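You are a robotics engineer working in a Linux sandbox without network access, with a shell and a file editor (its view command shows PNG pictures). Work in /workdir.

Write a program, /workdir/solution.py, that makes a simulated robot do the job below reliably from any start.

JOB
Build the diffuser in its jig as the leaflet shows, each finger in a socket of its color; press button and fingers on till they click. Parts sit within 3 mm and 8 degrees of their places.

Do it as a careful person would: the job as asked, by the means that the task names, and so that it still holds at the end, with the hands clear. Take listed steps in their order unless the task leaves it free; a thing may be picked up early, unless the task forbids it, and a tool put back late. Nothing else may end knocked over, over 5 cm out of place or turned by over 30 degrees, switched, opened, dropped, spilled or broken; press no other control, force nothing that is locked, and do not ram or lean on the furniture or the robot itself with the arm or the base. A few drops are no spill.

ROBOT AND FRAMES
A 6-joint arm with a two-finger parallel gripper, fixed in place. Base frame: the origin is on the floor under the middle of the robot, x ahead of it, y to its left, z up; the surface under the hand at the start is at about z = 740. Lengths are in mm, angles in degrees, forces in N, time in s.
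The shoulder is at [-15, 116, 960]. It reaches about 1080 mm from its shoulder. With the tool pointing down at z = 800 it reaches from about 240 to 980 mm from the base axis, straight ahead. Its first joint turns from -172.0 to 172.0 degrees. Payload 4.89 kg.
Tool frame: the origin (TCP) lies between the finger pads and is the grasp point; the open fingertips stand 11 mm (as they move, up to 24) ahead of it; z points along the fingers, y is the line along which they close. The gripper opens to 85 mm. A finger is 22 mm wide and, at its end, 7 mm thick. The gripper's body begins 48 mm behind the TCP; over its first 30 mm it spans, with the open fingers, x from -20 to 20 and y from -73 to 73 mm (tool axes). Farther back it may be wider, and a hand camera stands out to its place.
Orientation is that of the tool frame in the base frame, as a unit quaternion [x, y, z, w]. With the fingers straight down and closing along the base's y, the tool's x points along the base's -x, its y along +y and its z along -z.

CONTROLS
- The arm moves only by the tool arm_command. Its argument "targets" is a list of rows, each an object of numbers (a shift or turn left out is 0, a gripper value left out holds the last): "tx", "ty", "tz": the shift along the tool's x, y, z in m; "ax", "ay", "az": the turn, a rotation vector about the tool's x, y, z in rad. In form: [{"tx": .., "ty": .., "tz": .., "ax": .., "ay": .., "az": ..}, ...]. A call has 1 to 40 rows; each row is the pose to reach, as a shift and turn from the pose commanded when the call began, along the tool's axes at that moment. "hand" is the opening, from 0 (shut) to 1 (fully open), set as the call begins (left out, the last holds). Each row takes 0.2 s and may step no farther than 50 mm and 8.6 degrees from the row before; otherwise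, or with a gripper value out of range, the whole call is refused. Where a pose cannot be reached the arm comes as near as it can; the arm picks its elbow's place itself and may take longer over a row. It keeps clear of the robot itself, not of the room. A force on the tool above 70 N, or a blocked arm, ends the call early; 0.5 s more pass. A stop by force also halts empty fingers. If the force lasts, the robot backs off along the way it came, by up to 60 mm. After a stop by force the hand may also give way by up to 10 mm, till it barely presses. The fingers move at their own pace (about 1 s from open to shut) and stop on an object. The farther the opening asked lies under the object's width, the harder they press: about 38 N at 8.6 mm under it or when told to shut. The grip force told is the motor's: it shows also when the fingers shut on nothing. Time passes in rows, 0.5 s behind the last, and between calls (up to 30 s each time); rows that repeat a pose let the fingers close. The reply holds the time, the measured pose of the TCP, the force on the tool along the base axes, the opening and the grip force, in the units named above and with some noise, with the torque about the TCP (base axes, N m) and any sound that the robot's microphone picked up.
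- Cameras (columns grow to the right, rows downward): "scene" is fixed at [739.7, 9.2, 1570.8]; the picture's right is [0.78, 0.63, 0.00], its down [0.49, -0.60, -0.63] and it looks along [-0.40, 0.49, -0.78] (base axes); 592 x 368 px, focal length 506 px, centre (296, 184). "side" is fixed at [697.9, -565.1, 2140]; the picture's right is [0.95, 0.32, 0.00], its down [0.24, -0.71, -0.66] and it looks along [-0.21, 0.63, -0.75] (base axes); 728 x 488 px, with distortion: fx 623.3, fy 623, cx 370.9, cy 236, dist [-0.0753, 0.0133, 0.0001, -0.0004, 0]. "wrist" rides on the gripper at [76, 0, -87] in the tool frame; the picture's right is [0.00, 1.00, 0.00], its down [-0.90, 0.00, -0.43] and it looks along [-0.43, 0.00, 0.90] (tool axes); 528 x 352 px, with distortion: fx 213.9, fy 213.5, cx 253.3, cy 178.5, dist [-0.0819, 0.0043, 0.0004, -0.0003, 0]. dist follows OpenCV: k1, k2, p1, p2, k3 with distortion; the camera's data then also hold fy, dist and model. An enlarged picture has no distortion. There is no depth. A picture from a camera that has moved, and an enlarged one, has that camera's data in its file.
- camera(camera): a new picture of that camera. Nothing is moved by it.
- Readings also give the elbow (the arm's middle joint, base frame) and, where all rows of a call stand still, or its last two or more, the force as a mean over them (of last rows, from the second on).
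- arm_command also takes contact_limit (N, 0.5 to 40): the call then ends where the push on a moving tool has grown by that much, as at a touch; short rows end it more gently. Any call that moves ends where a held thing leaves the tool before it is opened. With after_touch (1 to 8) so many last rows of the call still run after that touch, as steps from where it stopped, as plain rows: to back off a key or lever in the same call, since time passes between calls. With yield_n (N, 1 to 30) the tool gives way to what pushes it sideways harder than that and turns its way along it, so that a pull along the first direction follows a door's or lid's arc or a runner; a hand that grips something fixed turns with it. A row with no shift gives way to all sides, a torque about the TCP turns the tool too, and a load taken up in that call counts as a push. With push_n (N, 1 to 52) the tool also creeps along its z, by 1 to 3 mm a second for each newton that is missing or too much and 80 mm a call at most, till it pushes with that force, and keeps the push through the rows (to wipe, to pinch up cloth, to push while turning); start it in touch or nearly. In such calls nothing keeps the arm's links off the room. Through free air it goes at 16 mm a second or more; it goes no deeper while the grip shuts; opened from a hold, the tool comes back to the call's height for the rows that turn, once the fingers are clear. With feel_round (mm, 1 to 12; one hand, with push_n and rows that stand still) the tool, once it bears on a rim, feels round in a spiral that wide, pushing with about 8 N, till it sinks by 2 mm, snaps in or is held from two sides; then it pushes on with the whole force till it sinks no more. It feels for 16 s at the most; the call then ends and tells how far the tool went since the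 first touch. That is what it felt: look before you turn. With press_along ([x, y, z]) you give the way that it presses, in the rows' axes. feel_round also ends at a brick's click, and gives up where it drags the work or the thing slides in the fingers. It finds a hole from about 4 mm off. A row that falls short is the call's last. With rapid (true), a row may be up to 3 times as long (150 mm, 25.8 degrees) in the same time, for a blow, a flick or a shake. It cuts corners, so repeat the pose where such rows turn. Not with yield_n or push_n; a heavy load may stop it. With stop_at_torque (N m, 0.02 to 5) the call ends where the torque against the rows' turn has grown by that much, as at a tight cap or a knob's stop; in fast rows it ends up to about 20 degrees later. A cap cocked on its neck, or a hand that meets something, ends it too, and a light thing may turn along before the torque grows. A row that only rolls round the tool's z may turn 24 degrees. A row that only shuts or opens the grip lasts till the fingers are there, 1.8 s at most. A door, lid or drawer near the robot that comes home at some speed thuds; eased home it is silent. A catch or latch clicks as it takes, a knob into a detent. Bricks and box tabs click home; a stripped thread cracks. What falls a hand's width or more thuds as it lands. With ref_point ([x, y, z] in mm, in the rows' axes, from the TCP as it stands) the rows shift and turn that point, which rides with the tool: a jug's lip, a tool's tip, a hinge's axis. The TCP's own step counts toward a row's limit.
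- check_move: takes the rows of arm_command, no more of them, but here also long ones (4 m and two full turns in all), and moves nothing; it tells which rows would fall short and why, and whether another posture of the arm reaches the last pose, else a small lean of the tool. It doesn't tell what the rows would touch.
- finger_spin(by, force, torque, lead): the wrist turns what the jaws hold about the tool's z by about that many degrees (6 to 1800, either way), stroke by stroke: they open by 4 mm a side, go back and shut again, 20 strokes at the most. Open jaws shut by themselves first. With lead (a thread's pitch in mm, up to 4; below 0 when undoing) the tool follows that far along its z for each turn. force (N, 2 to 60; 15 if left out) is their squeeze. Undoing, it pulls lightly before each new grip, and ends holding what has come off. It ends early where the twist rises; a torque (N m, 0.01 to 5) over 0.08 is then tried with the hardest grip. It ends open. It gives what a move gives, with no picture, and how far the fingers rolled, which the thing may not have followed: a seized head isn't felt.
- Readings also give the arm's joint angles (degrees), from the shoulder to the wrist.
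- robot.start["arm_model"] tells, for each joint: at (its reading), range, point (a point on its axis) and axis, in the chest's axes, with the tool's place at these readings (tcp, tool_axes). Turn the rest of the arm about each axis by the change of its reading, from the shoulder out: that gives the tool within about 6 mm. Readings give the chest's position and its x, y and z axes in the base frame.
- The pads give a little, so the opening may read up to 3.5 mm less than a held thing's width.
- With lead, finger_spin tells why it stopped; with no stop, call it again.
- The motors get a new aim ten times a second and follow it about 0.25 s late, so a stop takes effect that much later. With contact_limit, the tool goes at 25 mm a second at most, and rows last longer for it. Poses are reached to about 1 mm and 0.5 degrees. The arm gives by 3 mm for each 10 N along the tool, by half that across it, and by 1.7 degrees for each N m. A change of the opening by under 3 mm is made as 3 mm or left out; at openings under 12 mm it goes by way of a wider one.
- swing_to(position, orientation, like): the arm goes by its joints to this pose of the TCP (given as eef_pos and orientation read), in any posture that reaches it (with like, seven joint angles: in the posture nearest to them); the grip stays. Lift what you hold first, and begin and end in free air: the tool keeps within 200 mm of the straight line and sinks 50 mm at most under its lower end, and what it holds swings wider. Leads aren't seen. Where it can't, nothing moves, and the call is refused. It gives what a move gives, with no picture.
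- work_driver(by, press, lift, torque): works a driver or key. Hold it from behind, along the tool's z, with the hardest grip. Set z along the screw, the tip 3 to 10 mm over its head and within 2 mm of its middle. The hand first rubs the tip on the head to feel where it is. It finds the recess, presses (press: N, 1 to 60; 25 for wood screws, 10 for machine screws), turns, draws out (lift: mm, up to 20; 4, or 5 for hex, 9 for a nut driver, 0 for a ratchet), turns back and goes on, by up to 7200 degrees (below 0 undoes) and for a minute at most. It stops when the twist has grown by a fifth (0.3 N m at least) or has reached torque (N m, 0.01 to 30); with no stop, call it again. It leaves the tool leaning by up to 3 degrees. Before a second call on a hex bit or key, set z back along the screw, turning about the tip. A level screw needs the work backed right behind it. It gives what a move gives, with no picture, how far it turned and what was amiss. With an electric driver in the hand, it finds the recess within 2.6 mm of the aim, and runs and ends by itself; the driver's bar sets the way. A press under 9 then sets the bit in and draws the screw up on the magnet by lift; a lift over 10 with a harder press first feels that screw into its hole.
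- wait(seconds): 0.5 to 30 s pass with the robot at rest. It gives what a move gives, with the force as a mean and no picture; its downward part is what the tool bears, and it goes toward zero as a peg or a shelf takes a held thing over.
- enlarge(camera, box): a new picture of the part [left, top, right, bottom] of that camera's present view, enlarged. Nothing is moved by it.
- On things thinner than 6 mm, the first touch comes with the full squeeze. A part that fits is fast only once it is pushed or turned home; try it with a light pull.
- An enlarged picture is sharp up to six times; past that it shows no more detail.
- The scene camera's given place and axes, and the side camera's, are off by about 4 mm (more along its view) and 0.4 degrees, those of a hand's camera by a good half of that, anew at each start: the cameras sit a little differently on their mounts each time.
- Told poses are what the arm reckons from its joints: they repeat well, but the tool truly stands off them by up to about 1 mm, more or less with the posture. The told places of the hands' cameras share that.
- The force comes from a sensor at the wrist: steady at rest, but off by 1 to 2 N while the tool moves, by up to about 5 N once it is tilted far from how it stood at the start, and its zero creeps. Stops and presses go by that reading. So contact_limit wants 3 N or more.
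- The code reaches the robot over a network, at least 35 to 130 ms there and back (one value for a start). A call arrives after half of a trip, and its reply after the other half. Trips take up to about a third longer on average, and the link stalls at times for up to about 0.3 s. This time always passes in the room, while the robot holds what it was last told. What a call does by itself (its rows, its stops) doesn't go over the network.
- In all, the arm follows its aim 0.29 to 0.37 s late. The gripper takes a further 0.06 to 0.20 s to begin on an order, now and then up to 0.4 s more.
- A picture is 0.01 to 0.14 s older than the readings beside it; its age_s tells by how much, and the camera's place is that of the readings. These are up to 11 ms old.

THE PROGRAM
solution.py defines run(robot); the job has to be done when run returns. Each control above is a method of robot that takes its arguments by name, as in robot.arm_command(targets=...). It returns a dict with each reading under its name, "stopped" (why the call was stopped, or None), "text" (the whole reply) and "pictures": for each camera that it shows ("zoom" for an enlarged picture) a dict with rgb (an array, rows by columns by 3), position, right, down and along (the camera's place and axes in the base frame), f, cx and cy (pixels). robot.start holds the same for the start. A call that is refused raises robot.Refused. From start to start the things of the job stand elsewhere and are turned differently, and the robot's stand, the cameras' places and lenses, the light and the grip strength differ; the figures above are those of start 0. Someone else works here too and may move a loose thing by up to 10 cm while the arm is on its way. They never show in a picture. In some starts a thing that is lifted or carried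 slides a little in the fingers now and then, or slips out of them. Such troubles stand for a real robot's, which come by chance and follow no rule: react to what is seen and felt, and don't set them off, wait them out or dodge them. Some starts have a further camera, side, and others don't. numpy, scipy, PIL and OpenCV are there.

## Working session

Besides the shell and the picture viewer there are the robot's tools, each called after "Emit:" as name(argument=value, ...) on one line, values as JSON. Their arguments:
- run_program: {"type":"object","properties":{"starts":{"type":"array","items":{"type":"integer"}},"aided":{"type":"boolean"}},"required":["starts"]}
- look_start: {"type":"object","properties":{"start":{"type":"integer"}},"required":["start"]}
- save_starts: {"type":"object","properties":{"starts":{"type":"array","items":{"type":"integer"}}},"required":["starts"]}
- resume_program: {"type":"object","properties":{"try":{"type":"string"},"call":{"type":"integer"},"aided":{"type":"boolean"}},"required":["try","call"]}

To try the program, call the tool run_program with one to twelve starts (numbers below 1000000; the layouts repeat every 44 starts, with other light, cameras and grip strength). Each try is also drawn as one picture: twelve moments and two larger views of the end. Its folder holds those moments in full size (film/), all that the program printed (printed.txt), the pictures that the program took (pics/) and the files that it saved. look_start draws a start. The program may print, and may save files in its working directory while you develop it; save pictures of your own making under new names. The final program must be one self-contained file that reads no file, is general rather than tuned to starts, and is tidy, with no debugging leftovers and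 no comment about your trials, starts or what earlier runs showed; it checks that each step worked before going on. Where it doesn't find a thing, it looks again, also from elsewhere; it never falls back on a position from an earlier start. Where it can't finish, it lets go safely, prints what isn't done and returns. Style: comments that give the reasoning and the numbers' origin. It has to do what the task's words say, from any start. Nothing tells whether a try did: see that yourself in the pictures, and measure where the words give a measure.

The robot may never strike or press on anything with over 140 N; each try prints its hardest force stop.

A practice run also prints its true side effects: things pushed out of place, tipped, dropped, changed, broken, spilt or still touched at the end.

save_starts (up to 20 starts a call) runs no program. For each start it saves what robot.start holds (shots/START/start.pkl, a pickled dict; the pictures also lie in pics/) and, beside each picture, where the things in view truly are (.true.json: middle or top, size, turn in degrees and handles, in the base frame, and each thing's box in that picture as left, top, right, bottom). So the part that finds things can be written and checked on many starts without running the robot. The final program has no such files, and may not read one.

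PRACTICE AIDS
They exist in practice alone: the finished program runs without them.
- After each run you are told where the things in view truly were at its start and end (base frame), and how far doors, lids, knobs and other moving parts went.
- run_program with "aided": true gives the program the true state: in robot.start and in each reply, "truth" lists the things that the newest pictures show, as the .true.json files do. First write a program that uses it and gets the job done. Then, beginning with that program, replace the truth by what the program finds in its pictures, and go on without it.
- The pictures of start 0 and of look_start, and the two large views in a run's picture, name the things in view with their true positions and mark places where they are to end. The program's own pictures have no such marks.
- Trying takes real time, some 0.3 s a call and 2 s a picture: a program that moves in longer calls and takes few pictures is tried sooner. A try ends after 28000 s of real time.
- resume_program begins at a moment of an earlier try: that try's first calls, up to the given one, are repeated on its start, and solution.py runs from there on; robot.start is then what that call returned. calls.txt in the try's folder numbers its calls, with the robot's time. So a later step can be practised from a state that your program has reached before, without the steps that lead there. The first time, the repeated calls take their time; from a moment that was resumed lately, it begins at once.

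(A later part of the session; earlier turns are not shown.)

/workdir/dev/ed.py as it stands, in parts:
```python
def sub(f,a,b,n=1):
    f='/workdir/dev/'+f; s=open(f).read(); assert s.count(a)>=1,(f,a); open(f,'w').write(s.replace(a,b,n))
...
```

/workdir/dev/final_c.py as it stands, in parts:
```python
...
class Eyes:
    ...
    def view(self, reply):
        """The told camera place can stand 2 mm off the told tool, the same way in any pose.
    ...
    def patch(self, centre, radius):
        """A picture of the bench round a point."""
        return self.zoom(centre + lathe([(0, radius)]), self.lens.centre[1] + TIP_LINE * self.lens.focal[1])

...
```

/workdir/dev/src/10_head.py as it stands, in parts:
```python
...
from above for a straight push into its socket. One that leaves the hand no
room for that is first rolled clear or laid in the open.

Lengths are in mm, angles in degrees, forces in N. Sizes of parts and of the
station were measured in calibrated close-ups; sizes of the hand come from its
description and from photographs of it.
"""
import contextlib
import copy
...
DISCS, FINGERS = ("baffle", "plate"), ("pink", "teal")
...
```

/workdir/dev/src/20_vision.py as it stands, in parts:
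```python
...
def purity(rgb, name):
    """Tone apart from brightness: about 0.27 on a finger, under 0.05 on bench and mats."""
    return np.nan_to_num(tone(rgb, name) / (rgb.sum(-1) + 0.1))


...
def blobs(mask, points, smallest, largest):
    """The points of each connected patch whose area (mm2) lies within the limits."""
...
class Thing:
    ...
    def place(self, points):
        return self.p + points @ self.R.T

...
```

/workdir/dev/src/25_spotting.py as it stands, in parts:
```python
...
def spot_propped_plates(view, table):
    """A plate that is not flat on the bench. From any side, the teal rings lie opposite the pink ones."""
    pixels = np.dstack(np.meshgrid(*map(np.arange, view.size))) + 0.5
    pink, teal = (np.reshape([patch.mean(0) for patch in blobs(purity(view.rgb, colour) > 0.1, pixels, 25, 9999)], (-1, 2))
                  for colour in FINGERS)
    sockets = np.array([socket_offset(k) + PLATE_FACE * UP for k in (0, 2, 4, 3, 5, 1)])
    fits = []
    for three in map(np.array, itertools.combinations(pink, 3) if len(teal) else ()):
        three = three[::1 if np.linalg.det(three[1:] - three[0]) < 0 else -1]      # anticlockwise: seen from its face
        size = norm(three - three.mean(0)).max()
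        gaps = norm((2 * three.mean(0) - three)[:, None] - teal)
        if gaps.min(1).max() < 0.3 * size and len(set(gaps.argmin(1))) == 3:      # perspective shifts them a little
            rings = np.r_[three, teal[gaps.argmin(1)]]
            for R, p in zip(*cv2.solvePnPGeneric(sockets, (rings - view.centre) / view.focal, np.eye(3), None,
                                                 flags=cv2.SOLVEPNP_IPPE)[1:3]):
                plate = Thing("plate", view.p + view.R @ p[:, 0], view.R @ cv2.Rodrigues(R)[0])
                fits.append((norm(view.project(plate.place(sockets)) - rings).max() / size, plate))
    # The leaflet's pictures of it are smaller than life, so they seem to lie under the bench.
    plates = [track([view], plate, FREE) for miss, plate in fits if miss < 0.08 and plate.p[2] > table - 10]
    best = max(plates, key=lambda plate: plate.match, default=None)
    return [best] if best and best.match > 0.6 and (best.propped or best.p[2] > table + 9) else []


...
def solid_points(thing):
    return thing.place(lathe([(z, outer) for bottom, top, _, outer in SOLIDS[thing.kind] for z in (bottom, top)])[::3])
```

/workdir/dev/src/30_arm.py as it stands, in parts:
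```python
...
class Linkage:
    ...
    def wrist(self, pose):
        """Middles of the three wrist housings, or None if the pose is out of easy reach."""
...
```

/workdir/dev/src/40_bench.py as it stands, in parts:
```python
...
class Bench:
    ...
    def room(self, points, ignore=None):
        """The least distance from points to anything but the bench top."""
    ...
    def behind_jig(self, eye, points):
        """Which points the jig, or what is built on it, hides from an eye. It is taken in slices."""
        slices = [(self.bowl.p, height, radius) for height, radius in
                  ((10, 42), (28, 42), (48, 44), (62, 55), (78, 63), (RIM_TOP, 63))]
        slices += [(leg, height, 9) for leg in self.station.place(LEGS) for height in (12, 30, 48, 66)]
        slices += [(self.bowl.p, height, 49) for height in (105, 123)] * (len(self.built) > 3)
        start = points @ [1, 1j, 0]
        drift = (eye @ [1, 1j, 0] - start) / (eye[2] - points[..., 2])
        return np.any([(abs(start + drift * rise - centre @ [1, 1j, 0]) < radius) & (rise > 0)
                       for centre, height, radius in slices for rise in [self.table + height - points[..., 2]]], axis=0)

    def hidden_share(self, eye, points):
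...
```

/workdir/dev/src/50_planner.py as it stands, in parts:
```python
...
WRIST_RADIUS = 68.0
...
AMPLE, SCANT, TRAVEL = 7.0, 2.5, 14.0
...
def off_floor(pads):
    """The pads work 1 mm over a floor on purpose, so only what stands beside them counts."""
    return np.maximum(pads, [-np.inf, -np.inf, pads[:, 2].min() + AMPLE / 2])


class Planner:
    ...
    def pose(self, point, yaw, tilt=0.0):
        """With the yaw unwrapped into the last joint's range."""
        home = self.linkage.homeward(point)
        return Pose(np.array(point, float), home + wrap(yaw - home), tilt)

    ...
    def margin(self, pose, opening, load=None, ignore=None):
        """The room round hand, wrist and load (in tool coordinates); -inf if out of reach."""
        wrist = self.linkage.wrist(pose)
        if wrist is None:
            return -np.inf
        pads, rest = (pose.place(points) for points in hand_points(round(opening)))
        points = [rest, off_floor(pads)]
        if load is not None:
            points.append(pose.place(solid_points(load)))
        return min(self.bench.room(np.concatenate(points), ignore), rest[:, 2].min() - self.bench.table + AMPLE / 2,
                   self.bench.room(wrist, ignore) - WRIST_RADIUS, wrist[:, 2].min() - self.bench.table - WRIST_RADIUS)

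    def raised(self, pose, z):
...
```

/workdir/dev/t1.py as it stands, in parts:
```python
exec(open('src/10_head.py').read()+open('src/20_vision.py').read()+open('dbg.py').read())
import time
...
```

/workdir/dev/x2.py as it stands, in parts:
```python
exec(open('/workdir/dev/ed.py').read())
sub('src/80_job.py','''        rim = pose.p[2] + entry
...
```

```bash
cd /workdir/dev; cat src/80_job.py; cat chk.py; cat lg; cat w9.py
```

```text
# ------------------------------------------------------------------ the job

PRESS = 26.0        # N; button and fingers click home at under 20
# Where to try next if a part meets the rim of its hole, in the hand's axes: along the pads
# first, since they fix the other direction. The chamfers take in 1.5 mm to each side.
NUDGES = [(0, 0), (2, 0), (-2, 0), (0, 2), (0, -2), (4, 0), (-4, 0)]
# A peg that stops this far under the rim is in its hole; the chamfer alone gives 1.5 mm.
PEG_IN = 2.8


class Job(Worker):
    """The leaflet's steps."""

    def build(self):
        self.persist(self.find_station)
        self.persist(self.find_leaflet)
        for place in self.bench.station.place(np.array(SURVEY)):
            self.survey(place)
        self.persist(self.look_into_bowl)
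        while kind := self.bench.next_kind():
            self.persist(self.fit_finger if kind in FINGERS else self.fit_on_post, kind)
            print(f"{NAMES[kind]} fitted")
        self.persist(self.inspect)

    def persist(self, step, *arguments):
        for _ in range(10):
            try:
                self.put_back()
                return step(*arguments)
            except Setback as setback:
                print(f"trying again: {setback}")
                if self.bench:
                    self.bench.mirages.clear()      # what was passed over gets a second look
        raise GiveUp("a step failed ten times")

    def put_back(self):
        """Frees the hand: a finger that was taken upright goes into the rack, all else on the bench."""
        if self.held and self.held.kind in FINGERS and not self.grip.shifting and abs(upright_tilt(self.held)) < 20:
            with contextlib.suppress(Setback):
                self.stand_in_rack()
        if self.held:
            self.set_aside()

    def withdraw(self):
        self.put_back()
        front = self.bench.station.place(np.array([0.0, -230.0, 280.0]))
        self.travel(self.planner.pose(front, self.arm.pose.yaw))

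    def undone(self):
        """The names of the parts that are not fitted."""
        return [NAMES[kind] for kind in ORDER for _ in range(self.bench.missing(kind) if self.bench else 1)]

    # -- mating

    def mate(self, point, yaws, entry, depth, aside=None):
        """Lowers the held part, upright, toward point till it is so deep in its mate.

        yaws gives the hand's possible headings. The rim is met entry mm over point. A part
        may have slid in the pads unseen, so after a miss the height of the rim is felt on
        the bare top, aside from the hole.
        """
        def plan():
            poses = (self.planner.holding(self.held, point, yaw, upright_tilt(self.held)) for yaw in yaws())
            pose = self.planner.choose(poses, lambda pose, needed: self.planner.working_margin(
                pose.shifted(PEG * UP), self.arm.opening + RELEASE, needed, self.bench.bowl if entry > 30 else None))
            if pose is None:
                raise Setback(f"there is no room to fit the {NAMES[self.held.kind]}")
            return pose

        # From 30 mm up the camera sees a finger clear of its socket's ring, which has the same colour.
        self.travel(plan().shifted((entry + 30) * UP))
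        self.see_in_hand()
        pose = plan()
        if self.held.carried_by(pose).lean > 5:
            raise Setback(f"the {NAMES[self.held.kind]} has turned in the fingers")
        shifts = [along * heading(pose.yaw) + across * heading(pose.yaw + 90) for along, across in NUDGES]
        if aside is not None:
            shifts[1:1] = [aside, shifts[0]]
        rim = pose.p[2] + entry
        clear = rim + PEG
        for shift in shifts:
            stop = self.touch_down(pose.shifted(shift), clear)
            if shift is aside:
                rim = stop
            elif stop < rim - depth:
                return
            clear = max(rim, stop) + PEG + 3        # the peg may have been all the way in
            self.arm.slide(level(self.arm.pose.p, clear))
        self.arm.slide(self.arm.pose.p + HOVER * UP)
        raise Setback(f"the {NAMES[self.held.kind]} did not go in")

    def touch_down(self, aim, height):
        """From a height over aim down to a light touch. Gives the height of the stop."""
        arm, ready = self.arm, aim.at(level(aim.p, height))
        arm.send(arm.pose.line_to(ready, 8) + [ready] * 2)
        arm.centre_on(aim.p)
        self.check_grip()
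        arm.feel(level(arm.pose.p, aim.p[2] - 10), TOUCH, 2)
        self.check_grip()
        return arm.p[2]

    def press(self):
        """Presses on in steps of about 5 N till it clicks, and takes the load off again."""
        arm, start = self.arm, self.arm.pose.p
        for depth in np.arange(2.5, 23, 2.5):
            if arm.clicked or arm.force[2] > PRESS:
                break
            arm.slide(start - depth * UP, 1.3)
            self.check_grip()
        arm.slide(level(start, arm.p[2]), 3)

    def press_home(self, home):
        """Presses on a part's top with the shut fingertips, where the pads' friction was not enough."""
        arm, top = self.arm, home.place((SOLIDS[home.kind][-1][1] + tip_lead(0)) * UP)
        arm.set_hand(0)
        yaws = self.yaws_near_home(bearing(home.p - self.bench.bowl.p) + np.arange(0, 360, 90))
        self.bench.loose = [part for part in self.bench.loose if norm(part.p - home.p) > 10]
        pose = self.planner.choose((self.planner.pose(top, yaw) for yaw in yaws),
                                   lambda pose, needed: self.planner.working_margin(pose, 0, needed))
        self.travel(pose and pose.shifted(30 * UP))
        arm.clicked = False
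        if abs(self.touch_down(pose, top[2] + HOVER) - top[2]) < 5:
            self.press()
        is_down = abs(arm.p[2] - top[2]) < 3.5
        arm.slide(arm.pose.p + 30 * UP)
        if not (arm.clicked or is_down):
            raise Setback(f"the {NAMES[home.kind]} does not click home")

    def true_up(self):
        """Turns the plate back to its heading by the finger that has just clicked in.

        The bowl turns easily in the jig, so every finger can leave it a degree or two off.
        """
        arm, centre = self.arm, self.bench.fitted("plate")[0].p
        spoke = self.held.carried_by(arm.tool).p - centre
        error = np.clip(wrap(bearing(spoke) - bearing(self.bench.home("plate").R[:, 0]), 60), -12, 12)
        if abs(error) > 1.5:
            goal = Pose(centre + turn(-error * UP) @ (arm.pose.p - centre), arm.pose.yaw - error, arm.pose.tilt)
            arm.send(arm.pose.line_to(goal, 1) + [goal] * 2)

    def yaws_near_home(self, angles):
        home = self.arm.linkage.homeward(self.bench.bowl.p)
        return sorted(angles, key=lambda angle: abs(wrap(angle - home)))

    # -- checking

    def confirm(self, home):
        """Counts a part as fitted only once it is seen at its place."""
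        self.bench.built.append(home)       # the hand has to keep off it already
        try:
            view = self.look_into_bowl()
            if home.kind in FINGERS:
                there = socket_filled(view, self.bench.built[-1])
            else:
                seen = track([view], home, ON_POST[home.kind])
                there = seen.match > 0.4 and sits_at(seen, home)
            if not there:
                raise Setback(f"the {NAMES[home.kind]} is not at its place")
        except Setback:
            self.lost_at = self.bench.built.pop().p
            raise

    def inspect(self):
        view, bench = self.look_into_bowl(), self.bench
        whole = all(socket_filled(view, bench.socket(index)) for index in range(6))
        if not (whole and sits_at(bench.fitted("plate")[0], bench.home("plate"))):
            raise GiveUp("the finished diffuser does not look like the leaflet's")

    # -- the steps

    def fit_on_post(self, kind):
        """Baffle, plate and button are all taken by the hub and lowered over the post."""
        part, arm = self.locate(kind), self.arm
        home, entry = self.bench.home(kind), POST_TOP - SEAT[kind]

        def yaws():
            if kind != "plate":
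                return self.yaws_near_home(arm.linkage.homeward(home.p) + np.arange(0, 360, 30))
            first = arm.pose.yaw + bearing(home.R[:, 0]) - bearing(self.held.carried_by(arm.pose).R[:, 0])
            return self.yaws_near_home(first + np.arange(0, 360, 120))

        arm.clicked = False
        if sits_at(part, home):
            self.bench.loose.remove(part)
        else:
            if not self.take(part):
                raise Setback(f"the {NAMES[kind]} first had to be freed or turned over")
            self.mate(home.p, yaws, entry, max(entry - 10, 4))
            if kind == "button":
                self.press()
            self.let_go(entry + 20)
        self.lost_at = home.p
        if kind == "button" and not arm.clicked:
            self.press_home(home)
        self.lost_at = None
        self.confirm(home)

    def fit_finger(self, colour):
        """Takes a finger through as many stages as it needs: into the open, the rack, a socket."""
        def effort(finger):
            """One that is on the plate or the rack is in the others' way."""
            grip = self.planner.choose_grip(finger)
            return grip is None, -self.bench.floor_at(finger.middle), bool(grip and grip.shifting)

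        for _ in range(8):
            finger = self.locate(colour, effort)
            if socket := self.bench.socket_under(finger):
                self.press_home(socket)
                return self.confirm(socket)
            if self.take(finger):
                if abs(upright_tilt(self.held)) <= 3:
                    return self.plug_in()
                self.stand_in_rack()
        raise Setback("the finger would not stand in the rack")

    def stand_in_rack(self):
        """A leaning pad's corner meets the rack first; the finger drops the last 3 mm by itself."""
        bench, planner, colour, tilt = self.bench, self.planner, self.held.kind, upright_tilt(self.held)
        holes = [hole for hole in bench.holes
                 if all(distance_to(part, hole) > 30 for part in bench.loose if part.middle[2] > hole[2])]
        options = ((hole, self.arm.pose.yaw + turned)
                   for turned in sorted(range(-180, 180, 15), key=abs) for hole in holes)
        best = planner.choose(options, lambda option, needed: planner.working_margin(
            planner.holding(self.held, option[0] + 14 * UP, option[1], tilt), self.arm.opening + RELEASE, needed),
            SCANT + 6, AMPLE + 6)
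        if best is None:
            raise Setback("there is no room at the rack")
        hole, yaw = best
        inward = level(bench.rack.p - hole, 0)
        self.mate(hole, lambda: [yaw], PEG, PEG_IN, 14 * inward / norm(inward))
        bench.loose.append(Thing(colour, hole, np.eye(3)))
        self.let_go(45)

    def plug_in(self):
        """The pads close along the circle of sockets, where they pass between the neighbours."""
        bench, arm, colour = self.bench, self.arm, self.held.kind

        def next_socket():
            """Where something lies on the plate, the socket farthest from it."""
            socket = max(bench.open_sockets(colour),
                         key=lambda socket: min([50] + [distance_to(part, socket.p) for part in bench.loose]))
            outward = bearing(socket.p - bench.bowl.p)
            return socket, outward, self.yaws_near_home([outward, outward + 180])

        self.look_into_bowl(self.planner.pose(bench.bowl.p, next_socket()[2][0]).yaw)
        socket, outward, yaws = next_socket()
        arm.clicked = False
        self.mate(socket.p, lambda: yaws, PEG, PEG_IN, 10 * heading(outward))
        self.press()
        if arm.clicked:
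            self.true_up()
        self.let_go(45)
        self.lost_at = socket.p
        if not arm.clicked:
            self.press_home(socket)
        self.lost_at = None
        self.confirm(socket)


def run(robot):
    job = Job(robot)
    try:
        job.build()
    except (Setback, GiveUp, robot.Refused) as reason:
        print(f"Stopped: {reason}. Not fitted: {', '.join(job.undone()) or 'nothing'}.")
    try:
        if job.bench:
            job.withdraw()
    except (Setback, GiveUp, robot.Refused) as reason:
        print(f"Could not withdraw: {reason}.")
import numpy as np
# start: bowl, baffle, plate(+yaw), button, 3 long, 3 short  (true end values as reported)
D={26:[(421,590),(420,590,809),(420,590,830,-45),(421,590,850),(459,580,842),(410,629,842),(392,562,842),(382,600,836),(448,618,836),(431,551,836)],
27:[(527,696),(527,696,809),(527,697,830,-45),(527,696,850),(499,668,842),(517,735,842),(566,687,842),(489,707,836),(538,658,836),(555,725,836)],
28:[(351,590),(350,590,809),(350,590,830,-46),(350,590,850),(340,628,842),(389,579,842),(321,562,842),(312,600,836),(360,551,836),(379,618,836)],
29:[(492,590),(492,590,809),(492,589,830,-46),(491,590,850),(463,561,842),(482,628,842),(531,579,842),(502,551,836),(521,617,836),(454,600,836)],
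30:[(562,590),(563,591,809),(562,591,830,76),(562,590,850),(601,581,842),(534,562,842),(551,629,842),(523,601,836),(590,619,836),(573,552,836)],
31:[(350,590),(351,590,809),(351,590,830,75),(350,590,850),(323,561,842),(390,580,842),(340,628,842),(379,618,836),(312,600,836),(361,551,836)],
32:[(421,661),(421,661,809),(421,661,830,-165),(421,661,850),(411,699,842),(393,632,842),(460,650,842),(449,689,836),(382,671,836),(432,622,836)],
33:[(421,590),(421,591,809),(421,590,830,-45),(421,590,850),(460,579,842),(393,562,842),(411,628,842),(432,551,836),(450,618,836),(383,600,836)],
34:[(456,555),(457,555,809),(457,554,830,75),(456,555,850),(495,544,842),(446,593,842),(428,526,842),(418,564,836),(485,582,836),(467,516,836)],
35:[(386,696),(386,696,809),(385,696,830,-44),(386,696,850),(358,667,842),(374,734,842),(424,686,842),(396,657,836),(346,705,836),(413,725,836)]}
for k,d in D.items():
    c=complex(*d[0]); e=[abs(complex(*p[:2])-c) for p in d[1:4]]
    for ps,a0 in ((d[4:7],-135),(d[7:],-75)):
        e+=[min(abs(complex(*p[:2])-c-40*np.exp(1j*np.radians(a0+120*j))) for j in range(3)) for p in ps]
    print(k,'worst mm %.1f'%max(e),'plate turn',(d[2][3]+45+60)%120-60,[p[2] for p in d[1:]])
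#!/bin/sh
awk -F'[][]' -v a=$2 -v b=$3 '{split($2,x," "); if (x[1]>=a && x[1]<=b) print}' /workdir/runs/$1/log.txt | grep -v centred | sed 's/  */ /g' | cut -c1-${4:-190}


# ---- development logging only
import pickle, builtins, traceback
np.set_printoptions(suppress=True, precision=2, linewidth=250)
_LOG = open('log.txt', 'w'); _S = {'n': 0, 'truth': [], 'job': None, 'pic': None}
def _log(*a):
    j = _S['job']; builtins.print(f"[{_S['n']:3d} {j.arm.reading['time'] if j else 0:6.1f}]", *a, file=_LOG, flush=True)
def print(*a):
    _log('PRINT', *a)
    if not str(a[0]).endswith('fitted'): builtins.print(_S['n'], *a)
class _Robot:
    def __init__(s, r): s.r = r; s.start = r.start; s.Refused = r.Refused
    def __getattr__(s, name):
        def call(**kw):
            r = getattr(s.r, name)(**kw); _S['n'] += 1
            if r.get('pictures'):
                _S['truth'] = r.get('truth', []); pic = list(r['pictures'].values())[0]; j = _S['job']
                pickle.dump(dict(pic, position=pic['position'] - np.mean(j.eyes.offsets + [pic['position'] - j.arm.tool.place(CAMERA_AT)], 0), rgb=cv2.imencode('.png', np.asarray(pic['rgb']))[1], tool=(j.arm.tool.p, j.arm.tool.R), width=j.arm.width, held=j.held and (j.held.kind, j.held.p, j.held.R), mount=j.eyes.mount, white=j.eyes.white, truth=_S['truth']), open(f"p{_S['n']:03d}.pkl", 'wb'))
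            if name == 'arm_command':
                extra = [l[:110] for l in r['text'].splitlines() if l.split(':')[0] not in ('time', 'eef_pos', 'orientation', 'contact_force', 'mean force', 'moment', 'gripper_width', 'finger_force', 'joint angles', 'elbow', 'chest position', 'chest axes') and not l.startswith('joints allow')]
                extra = [e for e in extra if not e.startswith('stops so far')]
                if extra or len(kw) > 1 or _S.get('all'): _log('    .', {k: round(v, 2) for k, v in kw.items() if k != 'targets'}, r['eef_pos'], 'F', r['contact_force'], 'w', r['gripper_width'], r['finger_force'], [e.split(':')[0] if 'changed by' in e else e for e in extra])
            return r
        return call
def _fmt(x):
    if isinstance(x, Thing): return f"<{x.kind} {x.p} ax{x.axis} x{bearing(x.R[:,0]):.0f} m{x.match:.2f}>"
    if isinstance(x, Pose): return f"P({x.p} {x.yaw:.0f} {x.tilt:.1f})"
    if isinstance(x, Grip): return f"G({_fmt(x.pose)} open {x.opening:.0f} {'shift' if x.shifting else ''} {'TIGHT' if x.tight else ''} {x.stroke} way {(x.hover.p - x.pose.p).round()})"
    return '' if callable(x) or isinstance(x, View) else str(x)
_NAME = dict(NAMES, button='center button')
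def _truth(t):
    mid = t.place(UP * {'pink': 13.8, 'teal': 8.35, 'baffle': 12.5, 'plate': 11, 'button': 8.7, 'bowl': 56}[t.kind])
    c = [x for x in _S['truth'] if x['name'] == _NAME.get(t.kind, 'diffuser bowl')]
    if not c: return ''
    x = min(c, key=lambda x: norm(mid - x['centre'])); return f"true-own {(x['centre'] - mid).round(1)} tilt {x['tilt']} yaw {x['yaw']}"
def _wrap(cls, name, after=None):
    f = getattr(cls, name)
    def g(self, *a, **k):
        if not after: _log(name, *map(_fmt, a))
        r = f(self, *a, **k)
        if after: after(self, r, *a)
        return r
    setattr(cls, name, g)
for _n in ('take', 'roll', 'pick', 'set_aside', 'survey', 'let_go', 'search', 'study'): _wrap(Worker, _n)
for _n in ('fit_on_post', 'fit_finger', 'stand_in_rack', 'plug_in', 'press_home', 'true_up', 'touch_down'): _wrap(Job, _n)
_track = track
def track(views, guess, freedom, *a, **k):
    t = _track(views, guess, freedom, *a, **k)
    if guess.kind != 'hole': _log('  track', _fmt(t), 'd', guess.own(t.p).round(1), 'dax', (t.axis @ guess.R)[:2], _truth(t) if t.kind != 'hub' else '')
    return t
def _state(self, r, *a):
    b = self.bench; _log('  loose', [(p.kind, *b.station.own(p.middle)[:2].round().astype(int).tolist()) for p in b.loose])
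    pickle.dump(dict(args=a, rack=(b.rack.p, b.rack.R), bowl=b.bowl.p, foot=b.foot, loose=[(p.kind, p.p, p.R) for p in b.loose], built=[(p.kind, p.p, p.R) for p in b.built]), open(f"s{_S['n']:03d}.pkl", 'wb'))
_wrap(Worker, 'scan', _state)
_wrap(Bench, 'update_jig', lambda s, r, v: _state(_S['job'], r))
_wrap(Bench, 'find_leaflet', lambda s, r, v: _log('foot', s.foot))
_wrap(Eyes, 'calibrate', lambda s, r, *a: _log('calib', s.mount, _fmt(r[0]), r[1], s.white))
_wrap(Arm, 'centre_on', lambda s, r, p: _log('    centred', (s.p - p)[:2]))
_sf = socket_filled
def socket_filled(view, home):
    r = _sf(view, home); m = [float(np.nanmedian(tone(view.sample(view.project(home.place(lathe([(0, radius)])))[None]), home.kind))) for radius in (1.0, SOCKET_RING - 1)]
    _S.setdefault('sf', []).append(round(m[0] / m[1], 2))
    if r or m[0] / m[1] > .25: _log('  mouth/ring', round(m[0] / m[1], 2), r, _truth(home))
    return r
_roll = Worker.roll
def _roll2(self, g):
    _S['all'] = 1
    try: _roll(self, g)
    finally: _S['all'] = 0
Worker.roll = _roll2
_press = Job.press
def _press2(self):
    _S['all'] = 1
    try: _press(self)
    finally: _S['all'] = 0
Job.press = _press2
_init = Job.__init__
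def _init2(self, robot):
    _init(self, robot); _S['job'] = self
Job.__init__ = _init2
_run = run
def run(robot):
    try: _run(_Robot(robot))
    except Exception: builtins.print(traceback.format_exc()[-1200:])
    _log('ratios', sorted(_S.get('sf', [])))


# ---- development only: deliberate drops with a leaning hand; the job ends after STOP_AFTER
import random as _random
_travel = Worker.travel
_D = {'rng': None, 'n': {}}
def _travel2(self, goal):
    if _D['rng'] is None: _D['rng'] = _random.Random(int(np.asarray(self.robot.start['pictures']['wrist']['rgb']).sum()))
    rng = _D['rng']
    if self.held and goal is not None and self.held.kind in DROP_KINDS and _D['n'].get(self.held.kind, 0) < DROP_MAX and not self.grip.shifting:
        corners = self.planner.route(self.arm.pose, goal, self.arm.opening, self.held)
        poses, last = [], self.arm.pose
        for corner in corners:
            if norm(corner.p - last.p) + abs(corner.yaw - last.yaw) + abs(corner.tilt - last.tilt) > 0.5:
                poses += last.line_to(corner, 9) + [corner]; last = corner
        k = rng.choice([i + 1 for i, q in enumerate(poses) if 8 < norm((q.p - self.bench.bowl.p)[:2]) < 115] or [len(poses)]); _D['n'][self.held.kind] = _D['n'].get(self.held.kind, 0) + 1
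        self.arm.send(poses[:k][::-3][::-1] + [poses[k - 1]]); self.check_grip()
        for _ in range(9):
            g = Pose(self.arm.pose.p + 10 * UP, self.arm.pose.yaw, rng.uniform(*DROP_TILT))
            if self.planner.way_margin(self.arm.pose.line_to(g), self.arm.opening, 5, self.held) > 5:
                self.arm.send(self.arm.pose.line_to(g) + [g]); break
        w = self.arm.opening; lost = self.held.carried_by(self.arm.tool)
        builtins.print(_S['n'], 'DROP', lost.kind, self.bench.station.own(lost.p).round(), 'tilt', round(angle_between(lost.axis, UP)))
        _log('DROP', lost.kind, self.bench.station.own(lost.p).round())
        self.arm.set_hand(w + 6); self.arm.set_hand(0); self.arm.opening = w; self.check_grip()
    return _travel(self, goal)
Worker.travel = _travel2
_take = Worker.take
def _take2(self, part):
    if not part.upright: builtins.print(_S['n'], 'toppled', part.kind, self.bench.station.own(part.middle).round(), round(angle_between(part.axis, UP)), 'm', round(part.match, 2))
    return _take(self, part)
Worker.take = _take2
def _build(self):
    self.persist(self.find_station); self.persist(self.find_leaflet)
    for place in self.bench.station.place(np.array(SURVEY)): self.survey(place)
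    self.persist(self.look_into_bowl)
    while self.bench.missing(STOP_AFTER):
        kind = self.bench.next_kind(); self.persist(self.fit_on_post, kind); print(f"{NAMES[kind]} fitted")
Job.build = _build

_persist = Job.persist
def _persist2(self, step, *a):
    lost = [0]
    def step2(*a):
        try: return step(*a)
        except Setback as s:
            lost[0] = lost[0] + 1 if str(s).startswith('no ') else 0
            if lost[0] >= 1: raise GiveUp('DEV ' + str(s))
            raise
    for _ in range(1):
        try: return _persist(self, step2, *a)
        except GiveUp as g:
            if 'ten times' not in str(g): raise
    raise GiveUp('twenty')
Job.persist = _persist2
DROP_KINDS, DROP_MAX, DROP_TILT, STOP_AFTER = ('plate',), 1, (0, 1), 'plate'
```

```bash
cd /workdir/dev; ls ../runs | tail -12; grep -n -E "PRINT|set_aside|pick|calib|\{'hand|stopped|left" ../runs/051_start2009/log.txt | sed 's/  */ /g' | cut -c1-220 | sed -n 1,50p
```

```text
049_start2009
049_start2010
049_start2039
050_start2002
050_start2009
050_start2010
050_start2012
050_start2039
050_start2041
051_start2002
051_start2009
051_start2039
1:[ 16 23.5] calib [ 0.72 -1.78 2.23 0.08 -0.16 0.08] <rack [562.1 448.58 739.65] ax[0. 0. 1.] x-45 m0.00> 0.10922749682309794 [188.26 178.1 156.1 ]
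22:[ 34 49.9] . {'hand': 0.32} [360.0, 590.9, 900.0] F [0.6, -0.1, -0.2] w 27.1 0.1 []
23:[ 35 54.2] pick <baffle [338.14 559.72 739.67] ax[-0. 0. 1.] x-0 m1.00> G(P([338.13 559.72 770.23] 236 0.0) open 27 None way [ 0. 0. 33.])
27:[ 38 56.5] . {'hand': 0.0} [338.1, 559.2, 770.9] F [0.2, 0.4, 0.9] w 16.1 29.5 []
32:[ 43 65.0] . {'contact_limit': 5.0} [490.6, 589.7, 825.6] F [0.6, 0.5, 2.4] w 16.1 29.5 ['stopped in row 37']
34:[ 44 73.1] . {'hand': 0.27} [490.6, 589.7, 825.6] F [0.4, 0.0, 0.5] w 22.8 0.1 []
38:[ 47 78.3] PRINT air baffle fitted
45:[ 51 80.7] . {'hand': 0.41} [424.1, 726.4, 899.4] F [0.6, -0.1, 0.4] w 34.8 0.1 []
46:[ 52 84.5] pick <plate [397.51 699.48 739.73] ax[-0. -0. 1.] x-143 m1.00> G(P([397.51 699.48 774.49] 236 0.0) open 35 None way [ 0. 0. 25.])
50:[ 55 86.5] . {'hand': 0.0} [397.8, 699.7, 773.9] F [0.4, 0.2, 0.3] w 23.5 29.6 []
52:[ 59 93.5] . {'hand': 0.35} [480.6, 603.3, 922.4] F [0.1, 0.2, -0.7] w 29.5 0.0 []
53:[ 60 94.6] . {'hand': 0.0} [480.6, 603.3, 922.4] F [-0.1, 0.3, -0.6] w 0.0 23.9 []
54:[ 61 96.1] . {'hand': 0.28} [480.1, 602.4, 922.4] F [-0.2, 0.5, -0.6] w 24.0 0.0 []
55:[ 62 98.8] PRINT trying again: the face plate slipped out of the hand
76:[ 75 111.6] . {'hand': 0.32} [351.8, 657.3, 899.2] F [-0.1, 0.1, -0.3] w 26.9 0.0 []
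77:[ 76 121.6] pick <plate [322.52 682.57 761.69] ax[-0. -0.01 -1. ] x131 m1.00> G(P([365.91 690.95 782.87] 371 -30.0) open 27 shift None way [ 0. 0. 20.])
80:[ 78 123.2] . {'hand': 0.0} [366.2, 690.7, 782.5] F [-3.2, 1.8, 0.3] w 17.5 27.0 []
81:[ 79 126.2] set_aside
82:[ 80 126.2] . {} [286.4, 442.0, 839.4] F [-7.1, 2.0, -1.4] w 0.0 10.5 ['stopped in row 34: the held thing left the tool; the commanded pose is now the measured one']
83:[ 81 133.6] . {'hand': 0.21} [286.4, 442.0, 839.2] F [-7.4, 1.8, -1.2] w 18.0 0.0 []
84:[ 82 136.5] PRINT trying again: the face plate slipped out of the hand
97:[ 88 142.8] . {'hand': 0.32} [206.8, 472.3, 899.9] F [0.4, 0.0, -0.1] w 26.9 0.1 []
98:[ 89 150.0] pick <plate [184.3 441.28 761.69] ax[ 0. -0. -1.] x32 m1.00> G(P([221.74 464.76 782.89] 392 -30.0) open 27 shift None way [ 0. 0. 19.])
101:[ 91 151.5] . {'hand': 0.0} [221.8, 465.1, 783.3] F [-3.7, 1.6, -0.1] w 17.5 29.6 []
102:[ 92 154.4] set_aside
103:[ 93 154.4] . {} [263.2, 450.4, 826.9] F [-5.1, 1.9, -1.1] w 0.0 24.0 ['stopped in row 22: the held thing left the tool; the commanded pose is now the measured one']
104:[ 94 159.6] . {'hand': 0.21} [263.2, 450.4, 826.7] F [-5.3, 2.0, -1.2] w 18.0 0.0 []
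105:[ 95 162.5] PRINT trying again: the face plate slipped out of the hand
118:[101 167.6] . {'hand': 0.32} [257.9, 444.7, 899.8] F [0.4, 0.4, 0.0] w 26.9 0.1 []
119:[102 174.0] pick <plate [237.78 412.71 761.71] ax[-0. -0. -1.] x3 m1.00> G(P([281.92 415.02 782.92] 363 -30.0) open 27 shift None way [ 0. 0. 19.])
122:[105 176.6] . {'hand': 0.0} [282.1, 414.4, 783.2] F [-2.7, 1.0, -0.1] w 17.5 29.9 []
123:[106 179.7] set_aside
124:[107 179.7] . {} [283.6, 425.2, 818.2] F [-1.2, 0.5, -0.7] w 0.0 22.2 ['stopped in row 14: the held thing left the tool; the commanded pose is now the measured one']
125:[108 183.1] . {'hand': 0.21} [283.7, 425.2, 818.2] F [-1.4, 0.6, -0.7] w 18.0 0.1 []
126:[109 186.0] PRINT trying again: the face plate slipped out of the hand
139:[115 191.2] . {'hand': 0.32} [317.7, 467.8, 900.1] F [0.2, -0.1, 0.2] w 26.9 0.1 []
140:[116 195.0] pick <plate [295.74 436.6 761.55] ax[-0. -0. -1.] x-125 m1.00> G(P([270.41 400.39 782.94] 235 -30.0) open 27 shift None way [ 0. 0. 19.])
143:[118 196.5] . {'hand': 0.0} [270.4, 400.5, 783.5] F [3.4, -1.4, 1.8] w 17.5 29.3 []
144:[119 199.3] set_aside
145:[120 199.3] . {} [281.9, 429.8, 829.3] F [-5.4, 1.1, -1.6] w 0.0 24.4 ['stopped in row 12: the held thing left the tool; the commanded pose is now the measured one']
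146:[121 202.3] . {'hand': 0.21} [281.8, 429.8, 829.0] F [-5.6, 0.9, -1.6] w 18.0 0.1 []
147:[122 205.2] PRINT trying again: the face plate slipped out of the hand
160:[128 210.8] . {'hand': 0.32} [280.4, 419.6, 899.6] F [0.3, 0.0, 0.0] w 26.9 0.0 []
161:[129 217.3] pick <plate [258.03 388.42 761.67] ax[-0. -0. -1.] x3 m1.00> G(P([302.15 390.94 782.92] 363 -30.0) open 27 shift None way [ 0. 0. 19.])
164:[131 218.9] . {'hand': 0.0} [302.1, 391.0, 783.4] F [-2.9, 0.8, -0.2] w 17.5 29.8 []
165:[132 221.9] set_aside
166:[133 221.9] . {} [291.1, 426.3, 828.0] F [-5.8, 1.4, -1.5] w 0.0 21.6 ['stopped in row 23: the held thing left the tool; the commanded pose is now the measured one']
167:[134 227.1] . {'hand': 0.21} [291.3, 426.3, 828.0] F [-5.9, 1.6, -1.5] w 18.0 0.0 []
168:[135 230.0] PRINT trying again: the face plate slipped out of the hand
181:[141 235.6] . {'hand': 0.32} [287.2, 420.1, 900.1] F [0.2, -0.1, -0.2] w 26.9 0.1 []
```

```bash
cd /workdir/dev; cp -r src src_v6; python3 - <<'E'
exec(open('/workdir/dev/ed.py').read())
sub('src/50_planner.py', '''        points = [rest, off_floor(pads)]
        if load is not None:
            points.append(pose.place(solid_points(load)))
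        return min(self.bench.room(np.concatenate(points), ignore), rest[:, 2].min() - self.bench.table + AMPLE / 2,
                   self.bench.room(wrist, ignore) - WRIST_RADIUS, wrist[:, 2].min() - self.bench.table - WRIST_RADIUS)
''', '''        carried = np.empty((0, 3)) if load is None else pose.place(solid_points(load))
        lowest = np.r_[rest[:, 2] + AMPLE / 2, carried[:, 2], wrist[:, 2] - WRIST_RADIUS].min()
        return min(self.bench.room(np.r_[rest, off_floor(pads), carried], ignore),
                   self.bench.room(wrist, ignore) - WRIST_RADIUS, lowest - self.bench.table)
''')
E
awk 'length>120 {print FILENAME": "FNR": "length}' src/*.py; ./mk.sh w9.py
```

```text
src/25_spotting.py: 56: 123
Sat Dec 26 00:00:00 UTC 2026
```

Emit:
run_program(starts=[2009,2002])

```text
start 2009: the program ran to its end; ended at 162 s after 101 calls; force stops 0; side effects: none; picture: runs/052_start2009/film.png
truly, at the start (base frame, mm): air baffle middle [338.0, 560.0, 752.0], turned -176.0 degrees; face plate middle [398.0, 700.0, 751.0], turned -53.0 degrees; center button middle [219.0, 572.0, 749.0], turned -35.0 degrees; long finger middle [410.0, 444.0, 747.0], turned -158.0 degrees; long finger middle [428.0, 505.0, 747.0], turned -152.0 degrees; long finger middle [477.0, 447.0, 747.0], turned 50.0 degrees; short finger middle [714.0, 410.0, 747.0], turned -93.0 degrees; short finger middle [632.0, 561.0, 747.0], turned -59.0 degrees; short finger middle [609.0, 650.0, 747.0], turned -16.0 degrees; diffuser bowl middle [491.0, 590.0, 796.0], turned -45.0 degrees; medium roller middle [265.0, 738.0, 771.0], turned -45.0 degrees; lamp lens middle [214.0, 687.0, 753.0], turned -45.0 degrees; large roller middle [316.0, 789.0, 771.0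], turned -45.0 degrees; small roller middle [221.0, 782.0, 771.0], turned -45.0 degrees; heat dial middle [170.0, 731.0, 748.0], turned -5.0 degrees; red gift box lid flap middle [485.0, 257.0, 741.0], turned to -0.0 degrees (shut 90.0, open 0.0)
truly, at the end (base frame, mm): air baffle middle [491.0, 590.0, 809.0], turned 174.0 degrees; face plate middle [492.0, 590.0, 830.0], turned -45.0 degrees; center button middle [219.0, 572.0, 749.0], turned -35.0 degrees; long finger middle [410.0, 444.0, 747.0], turned -158.0 degrees; long finger middle [428.0, 505.0, 747.0], turned -152.0 degrees; long finger middle [477.0, 447.0, 747.0], turned 50.0 degrees; short finger middle [714.0, 410.0, 747.0], turned -93.0 degrees; short finger middle [632.0, 561.0, 747.0], turned -59.0 degrees; short finger middle [609.0, 650.0, 747.0], turned -16.0 degrees; diffuser bowl middle [491.0, 590.0, 796.0], turned -45.0 degrees; red gift box lid flap middle [485.0, 257.0, 741.0], turned to -0.0 degrees (shut 90.0, open 0.0); lamp lens middle [214.0, 687.0, 753.0], turned -45.0 degrees; medium roller middle [265.0, 738.0, 771.0], turned -45.0 degrees; red gift box lid middle [545.0, 197.0, 741.0], turned to -0.0 degrees (shut 90.0, open 0.0); red gift box right lid wing middle [620.0, 276.0, 741.0], turned to 0.0 degrees (shut 90.0, open 0.0); red gift box left lid wing middle [467.0, 123.0, 741.0], turned to 0.0 degrees (shut 90.0, open 0.0)
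truly, parts that move: red gift box lid flap turns from 90 (shut) to 0 (open) degrees: -0 at the start, -0 to -0 on the way, -0 at the end; red gift box right lid wing turns from 90 (shut) to 0 (open) degrees: 0 at the start, 0 to 0 on the way, 0 at the end; red gift box right back ear turns from 90 (shut) to 0 (open) degrees: 0 at the start, 0 to 0 on the way, 0 at the end; red gift box lid turns from 90 (shut) to 0 (open) degrees: -0 at the start, -0 to -0 on the way, -0 at the end; red gift box back wall turns from 90 (shut) to 0 (open) degrees: -0 at the start, -0 to -0 on the way, -0 at the end; red gift box left lid wing turns from 90 (shut) to 0 (open) degrees: 0 at the start, 0 to 0 on the way, 0 at the end
58 DROP plate [-16.   0. 149.] tilt 0
62 trying again: the face plate slipped out of the hand
71 toppled plate [-19.  -0. 115.] 20 m 1.0
80 trying again: the face plate first had to be freed or turned over

start 2002: the program ran to its end; ended at 180 s after 105 calls; force stops 0; side effects: none; picture: runs/052_start2002/film.png
truly, at the start (base frame, mm): air baffle middle [213.0, 500.0, 752.0], turned -118.0 degrees; face plate middle [400.0, 733.0, 751.0], turned -48.0 degrees; center button middle [348.0, 445.0, 749.0], turned 158.0 degrees; long finger middle [672.0, 403.0, 747.0], turned -57.0 degrees; long finger middle [528.0, 627.0, 747.0], turned -133.0 degrees; long finger middle [296.0, 663.0, 747.0], turned -137.0 degrees; short finger middle [324.0, 333.0, 747.0], turned 160.0 degrees; short finger middle [603.0, 556.0, 747.0], turned 35.0 degrees; short finger middle [300.0, 498.0, 747.0], turned 11.0 degrees; red gift box back wall middle [574.0, 98.0, 741.0], turned to -0.0 degrees (shut 90.0, open 0.0); red gift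 box right back ear middle [661.0, 181.0, 741.0], turned to 0.0 degrees (shut 90.0, open 0.0); red gift box lid middle [510.0, 162.0, 741.0], turned to -0.0 degrees (shut 90.0, open 0.0); red gift box right lid wing middle [584.0, 240.0, 741.0], turned to 0.0 degrees (shut 90.0, open 0.0); red gift box middle [641.0, 31.0, 741.0], turned 45.0 degrees; red gift box right side middle [726.0, 116.0, 741.0], turned to -0.0 degrees (shut 90.0, open 0.0); folding brush middle [695.0, 271.0, 750.0], turned -42.0 degrees
truly, at the end (base frame, mm): air baffle middle [456.0, 555.0, 809.0], turned -133.0 degrees; face plate middle [456.0, 555.0, 830.0], turned -165.0 degrees; center button middle [348.0, 445.0, 749.0], turned 158.0 degrees; long finger middle [672.0, 403.0, 747.0], turned -57.0 degrees; long finger middle [528.0, 627.0, 747.0], turned -133.0 degrees; long finger middle [296.0, 663.0, 747.0], turned -137.0 degrees; short finger middle [324.0, 333.0, 747.0], turned 160.0 degrees; short finger middle [603.0, 556.0, 747.0], turned 35.0 degrees; short finger middle [300.0, 498.0, 747.0], turned 11.0 degrees; diffuser bowl middle [456.0, 554.0, 796.0], turned -42.0 degrees; red gift box lid flap middle [450.0, 222.0, 741.0], turned to -0.0 degrees (shut 90.0, open 0.0); lamp lens middle [179.0, 652.0, 753.0], turned -45.0 degrees; medium roller middle [229.0, 703.0, 771.0], turned -45.0 degrees; red gift box lid middle [510.0, 162.0, 741.0], turned to -0.0 degrees (shut 90.0, open 0.0); red gift box right lid wing middle [584.0, 240.0, 741.0], turned to 0.0 degrees (shut 90.0, open 0.0); red gift box left lid wing middle [432.0, 87.0, 741.0], turned to 0.0 degrees (shut 90.0, open 0.0)
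truly, parts that move: red gift box back wall turns from 90 (shut) to 0 (open) degrees: -0 at the start, -0 to -0 on the way, -0 at the end; red gift box right back ear turns from 90 (shut) to 0 (open) degrees: 0 at the start, 0 to 0 on the way, 0 at the end; red gift box lid turns from 90 (shut) to 0 (open) degrees: -0 at the start, -0 to -0 on the way, -0 at the end; red gift box right lid wing turns from 90 (shut) to 0 (open) degrees: 0 at the start, 0 to 0 on the way, 0 at the end; red gift box right side turns from 90 (shut) to 0 (open) degrees: -0 at the start, -0 to -0 on the way, -0 at the end; red gift box lid flap turns from 90 (shut) to 0 (open) degrees: -0 at the start, -0 to -0 on the way, -0 at the end; red gift box left lid wing turns from 90 (shut) to 0 (open) degrees: 0 at the start, 0 to 0 on the way, 0 at the end
63 DROP plate [-32.  15. 147.] tilt 1
67 trying again: the face plate slipped out of the hand
76 toppled plate [-90. 127.  11.] 180 m 1.0
85 trying again: the face plate first had to be freed or turned over
```

```bash
cd /workdir/dev; python3 - <<'E'
exec(open('/workdir/dev/ed.py').read())
sub('src/10_head.py', '''room for that is first rolled clear or laid in the open.

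''', '''room for that is first rolled clear or laid in the open.

Each part is located anew just before it is taken, and counts as fitted only
once it is seen at its place. One that slips out of the hand is sought again
and, if it has toppled, set right on the bench first.

''')
sub('src/25_spotting.py', '''    pink, teal = (np.reshape([patch.mean(0) for patch in blobs(purity(view.rgb, colour) > 0.1, pixels, 25, 9999)], (-1, 2))
                  for colour in FINGERS)
''', '''    pink, teal = (np.reshape([patch.mean(0) for patch in blobs(mask, pixels, 25, 9999)], (-1, 2))
                  for mask in (purity(view.rgb, colour) > 0.1 for colour in FINGERS))
''')
sub('src/40_bench.py', '''        return np.any([(abs(start + drift * rise - centre @ [1, 1j, 0]) < radius) & (rise > 0)
                       for centre, height, radius in slices for rise in [self.table + height - points[..., 2]]], axis=0)
''', '''        hidden = False
        for centre, height, radius in slices:
            rise = self.table + height - points[..., 2]
            hidden = hidden | (abs(start + drift * rise - centre @ [1, 1j, 0]) < radius) & (rise > 0)
        return hidden
''')
E
awk 'length>120 {print FILENAME": "FNR": "length}' src/*.py; ./mk.sh w9.py
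```

```text
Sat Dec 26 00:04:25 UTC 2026
```

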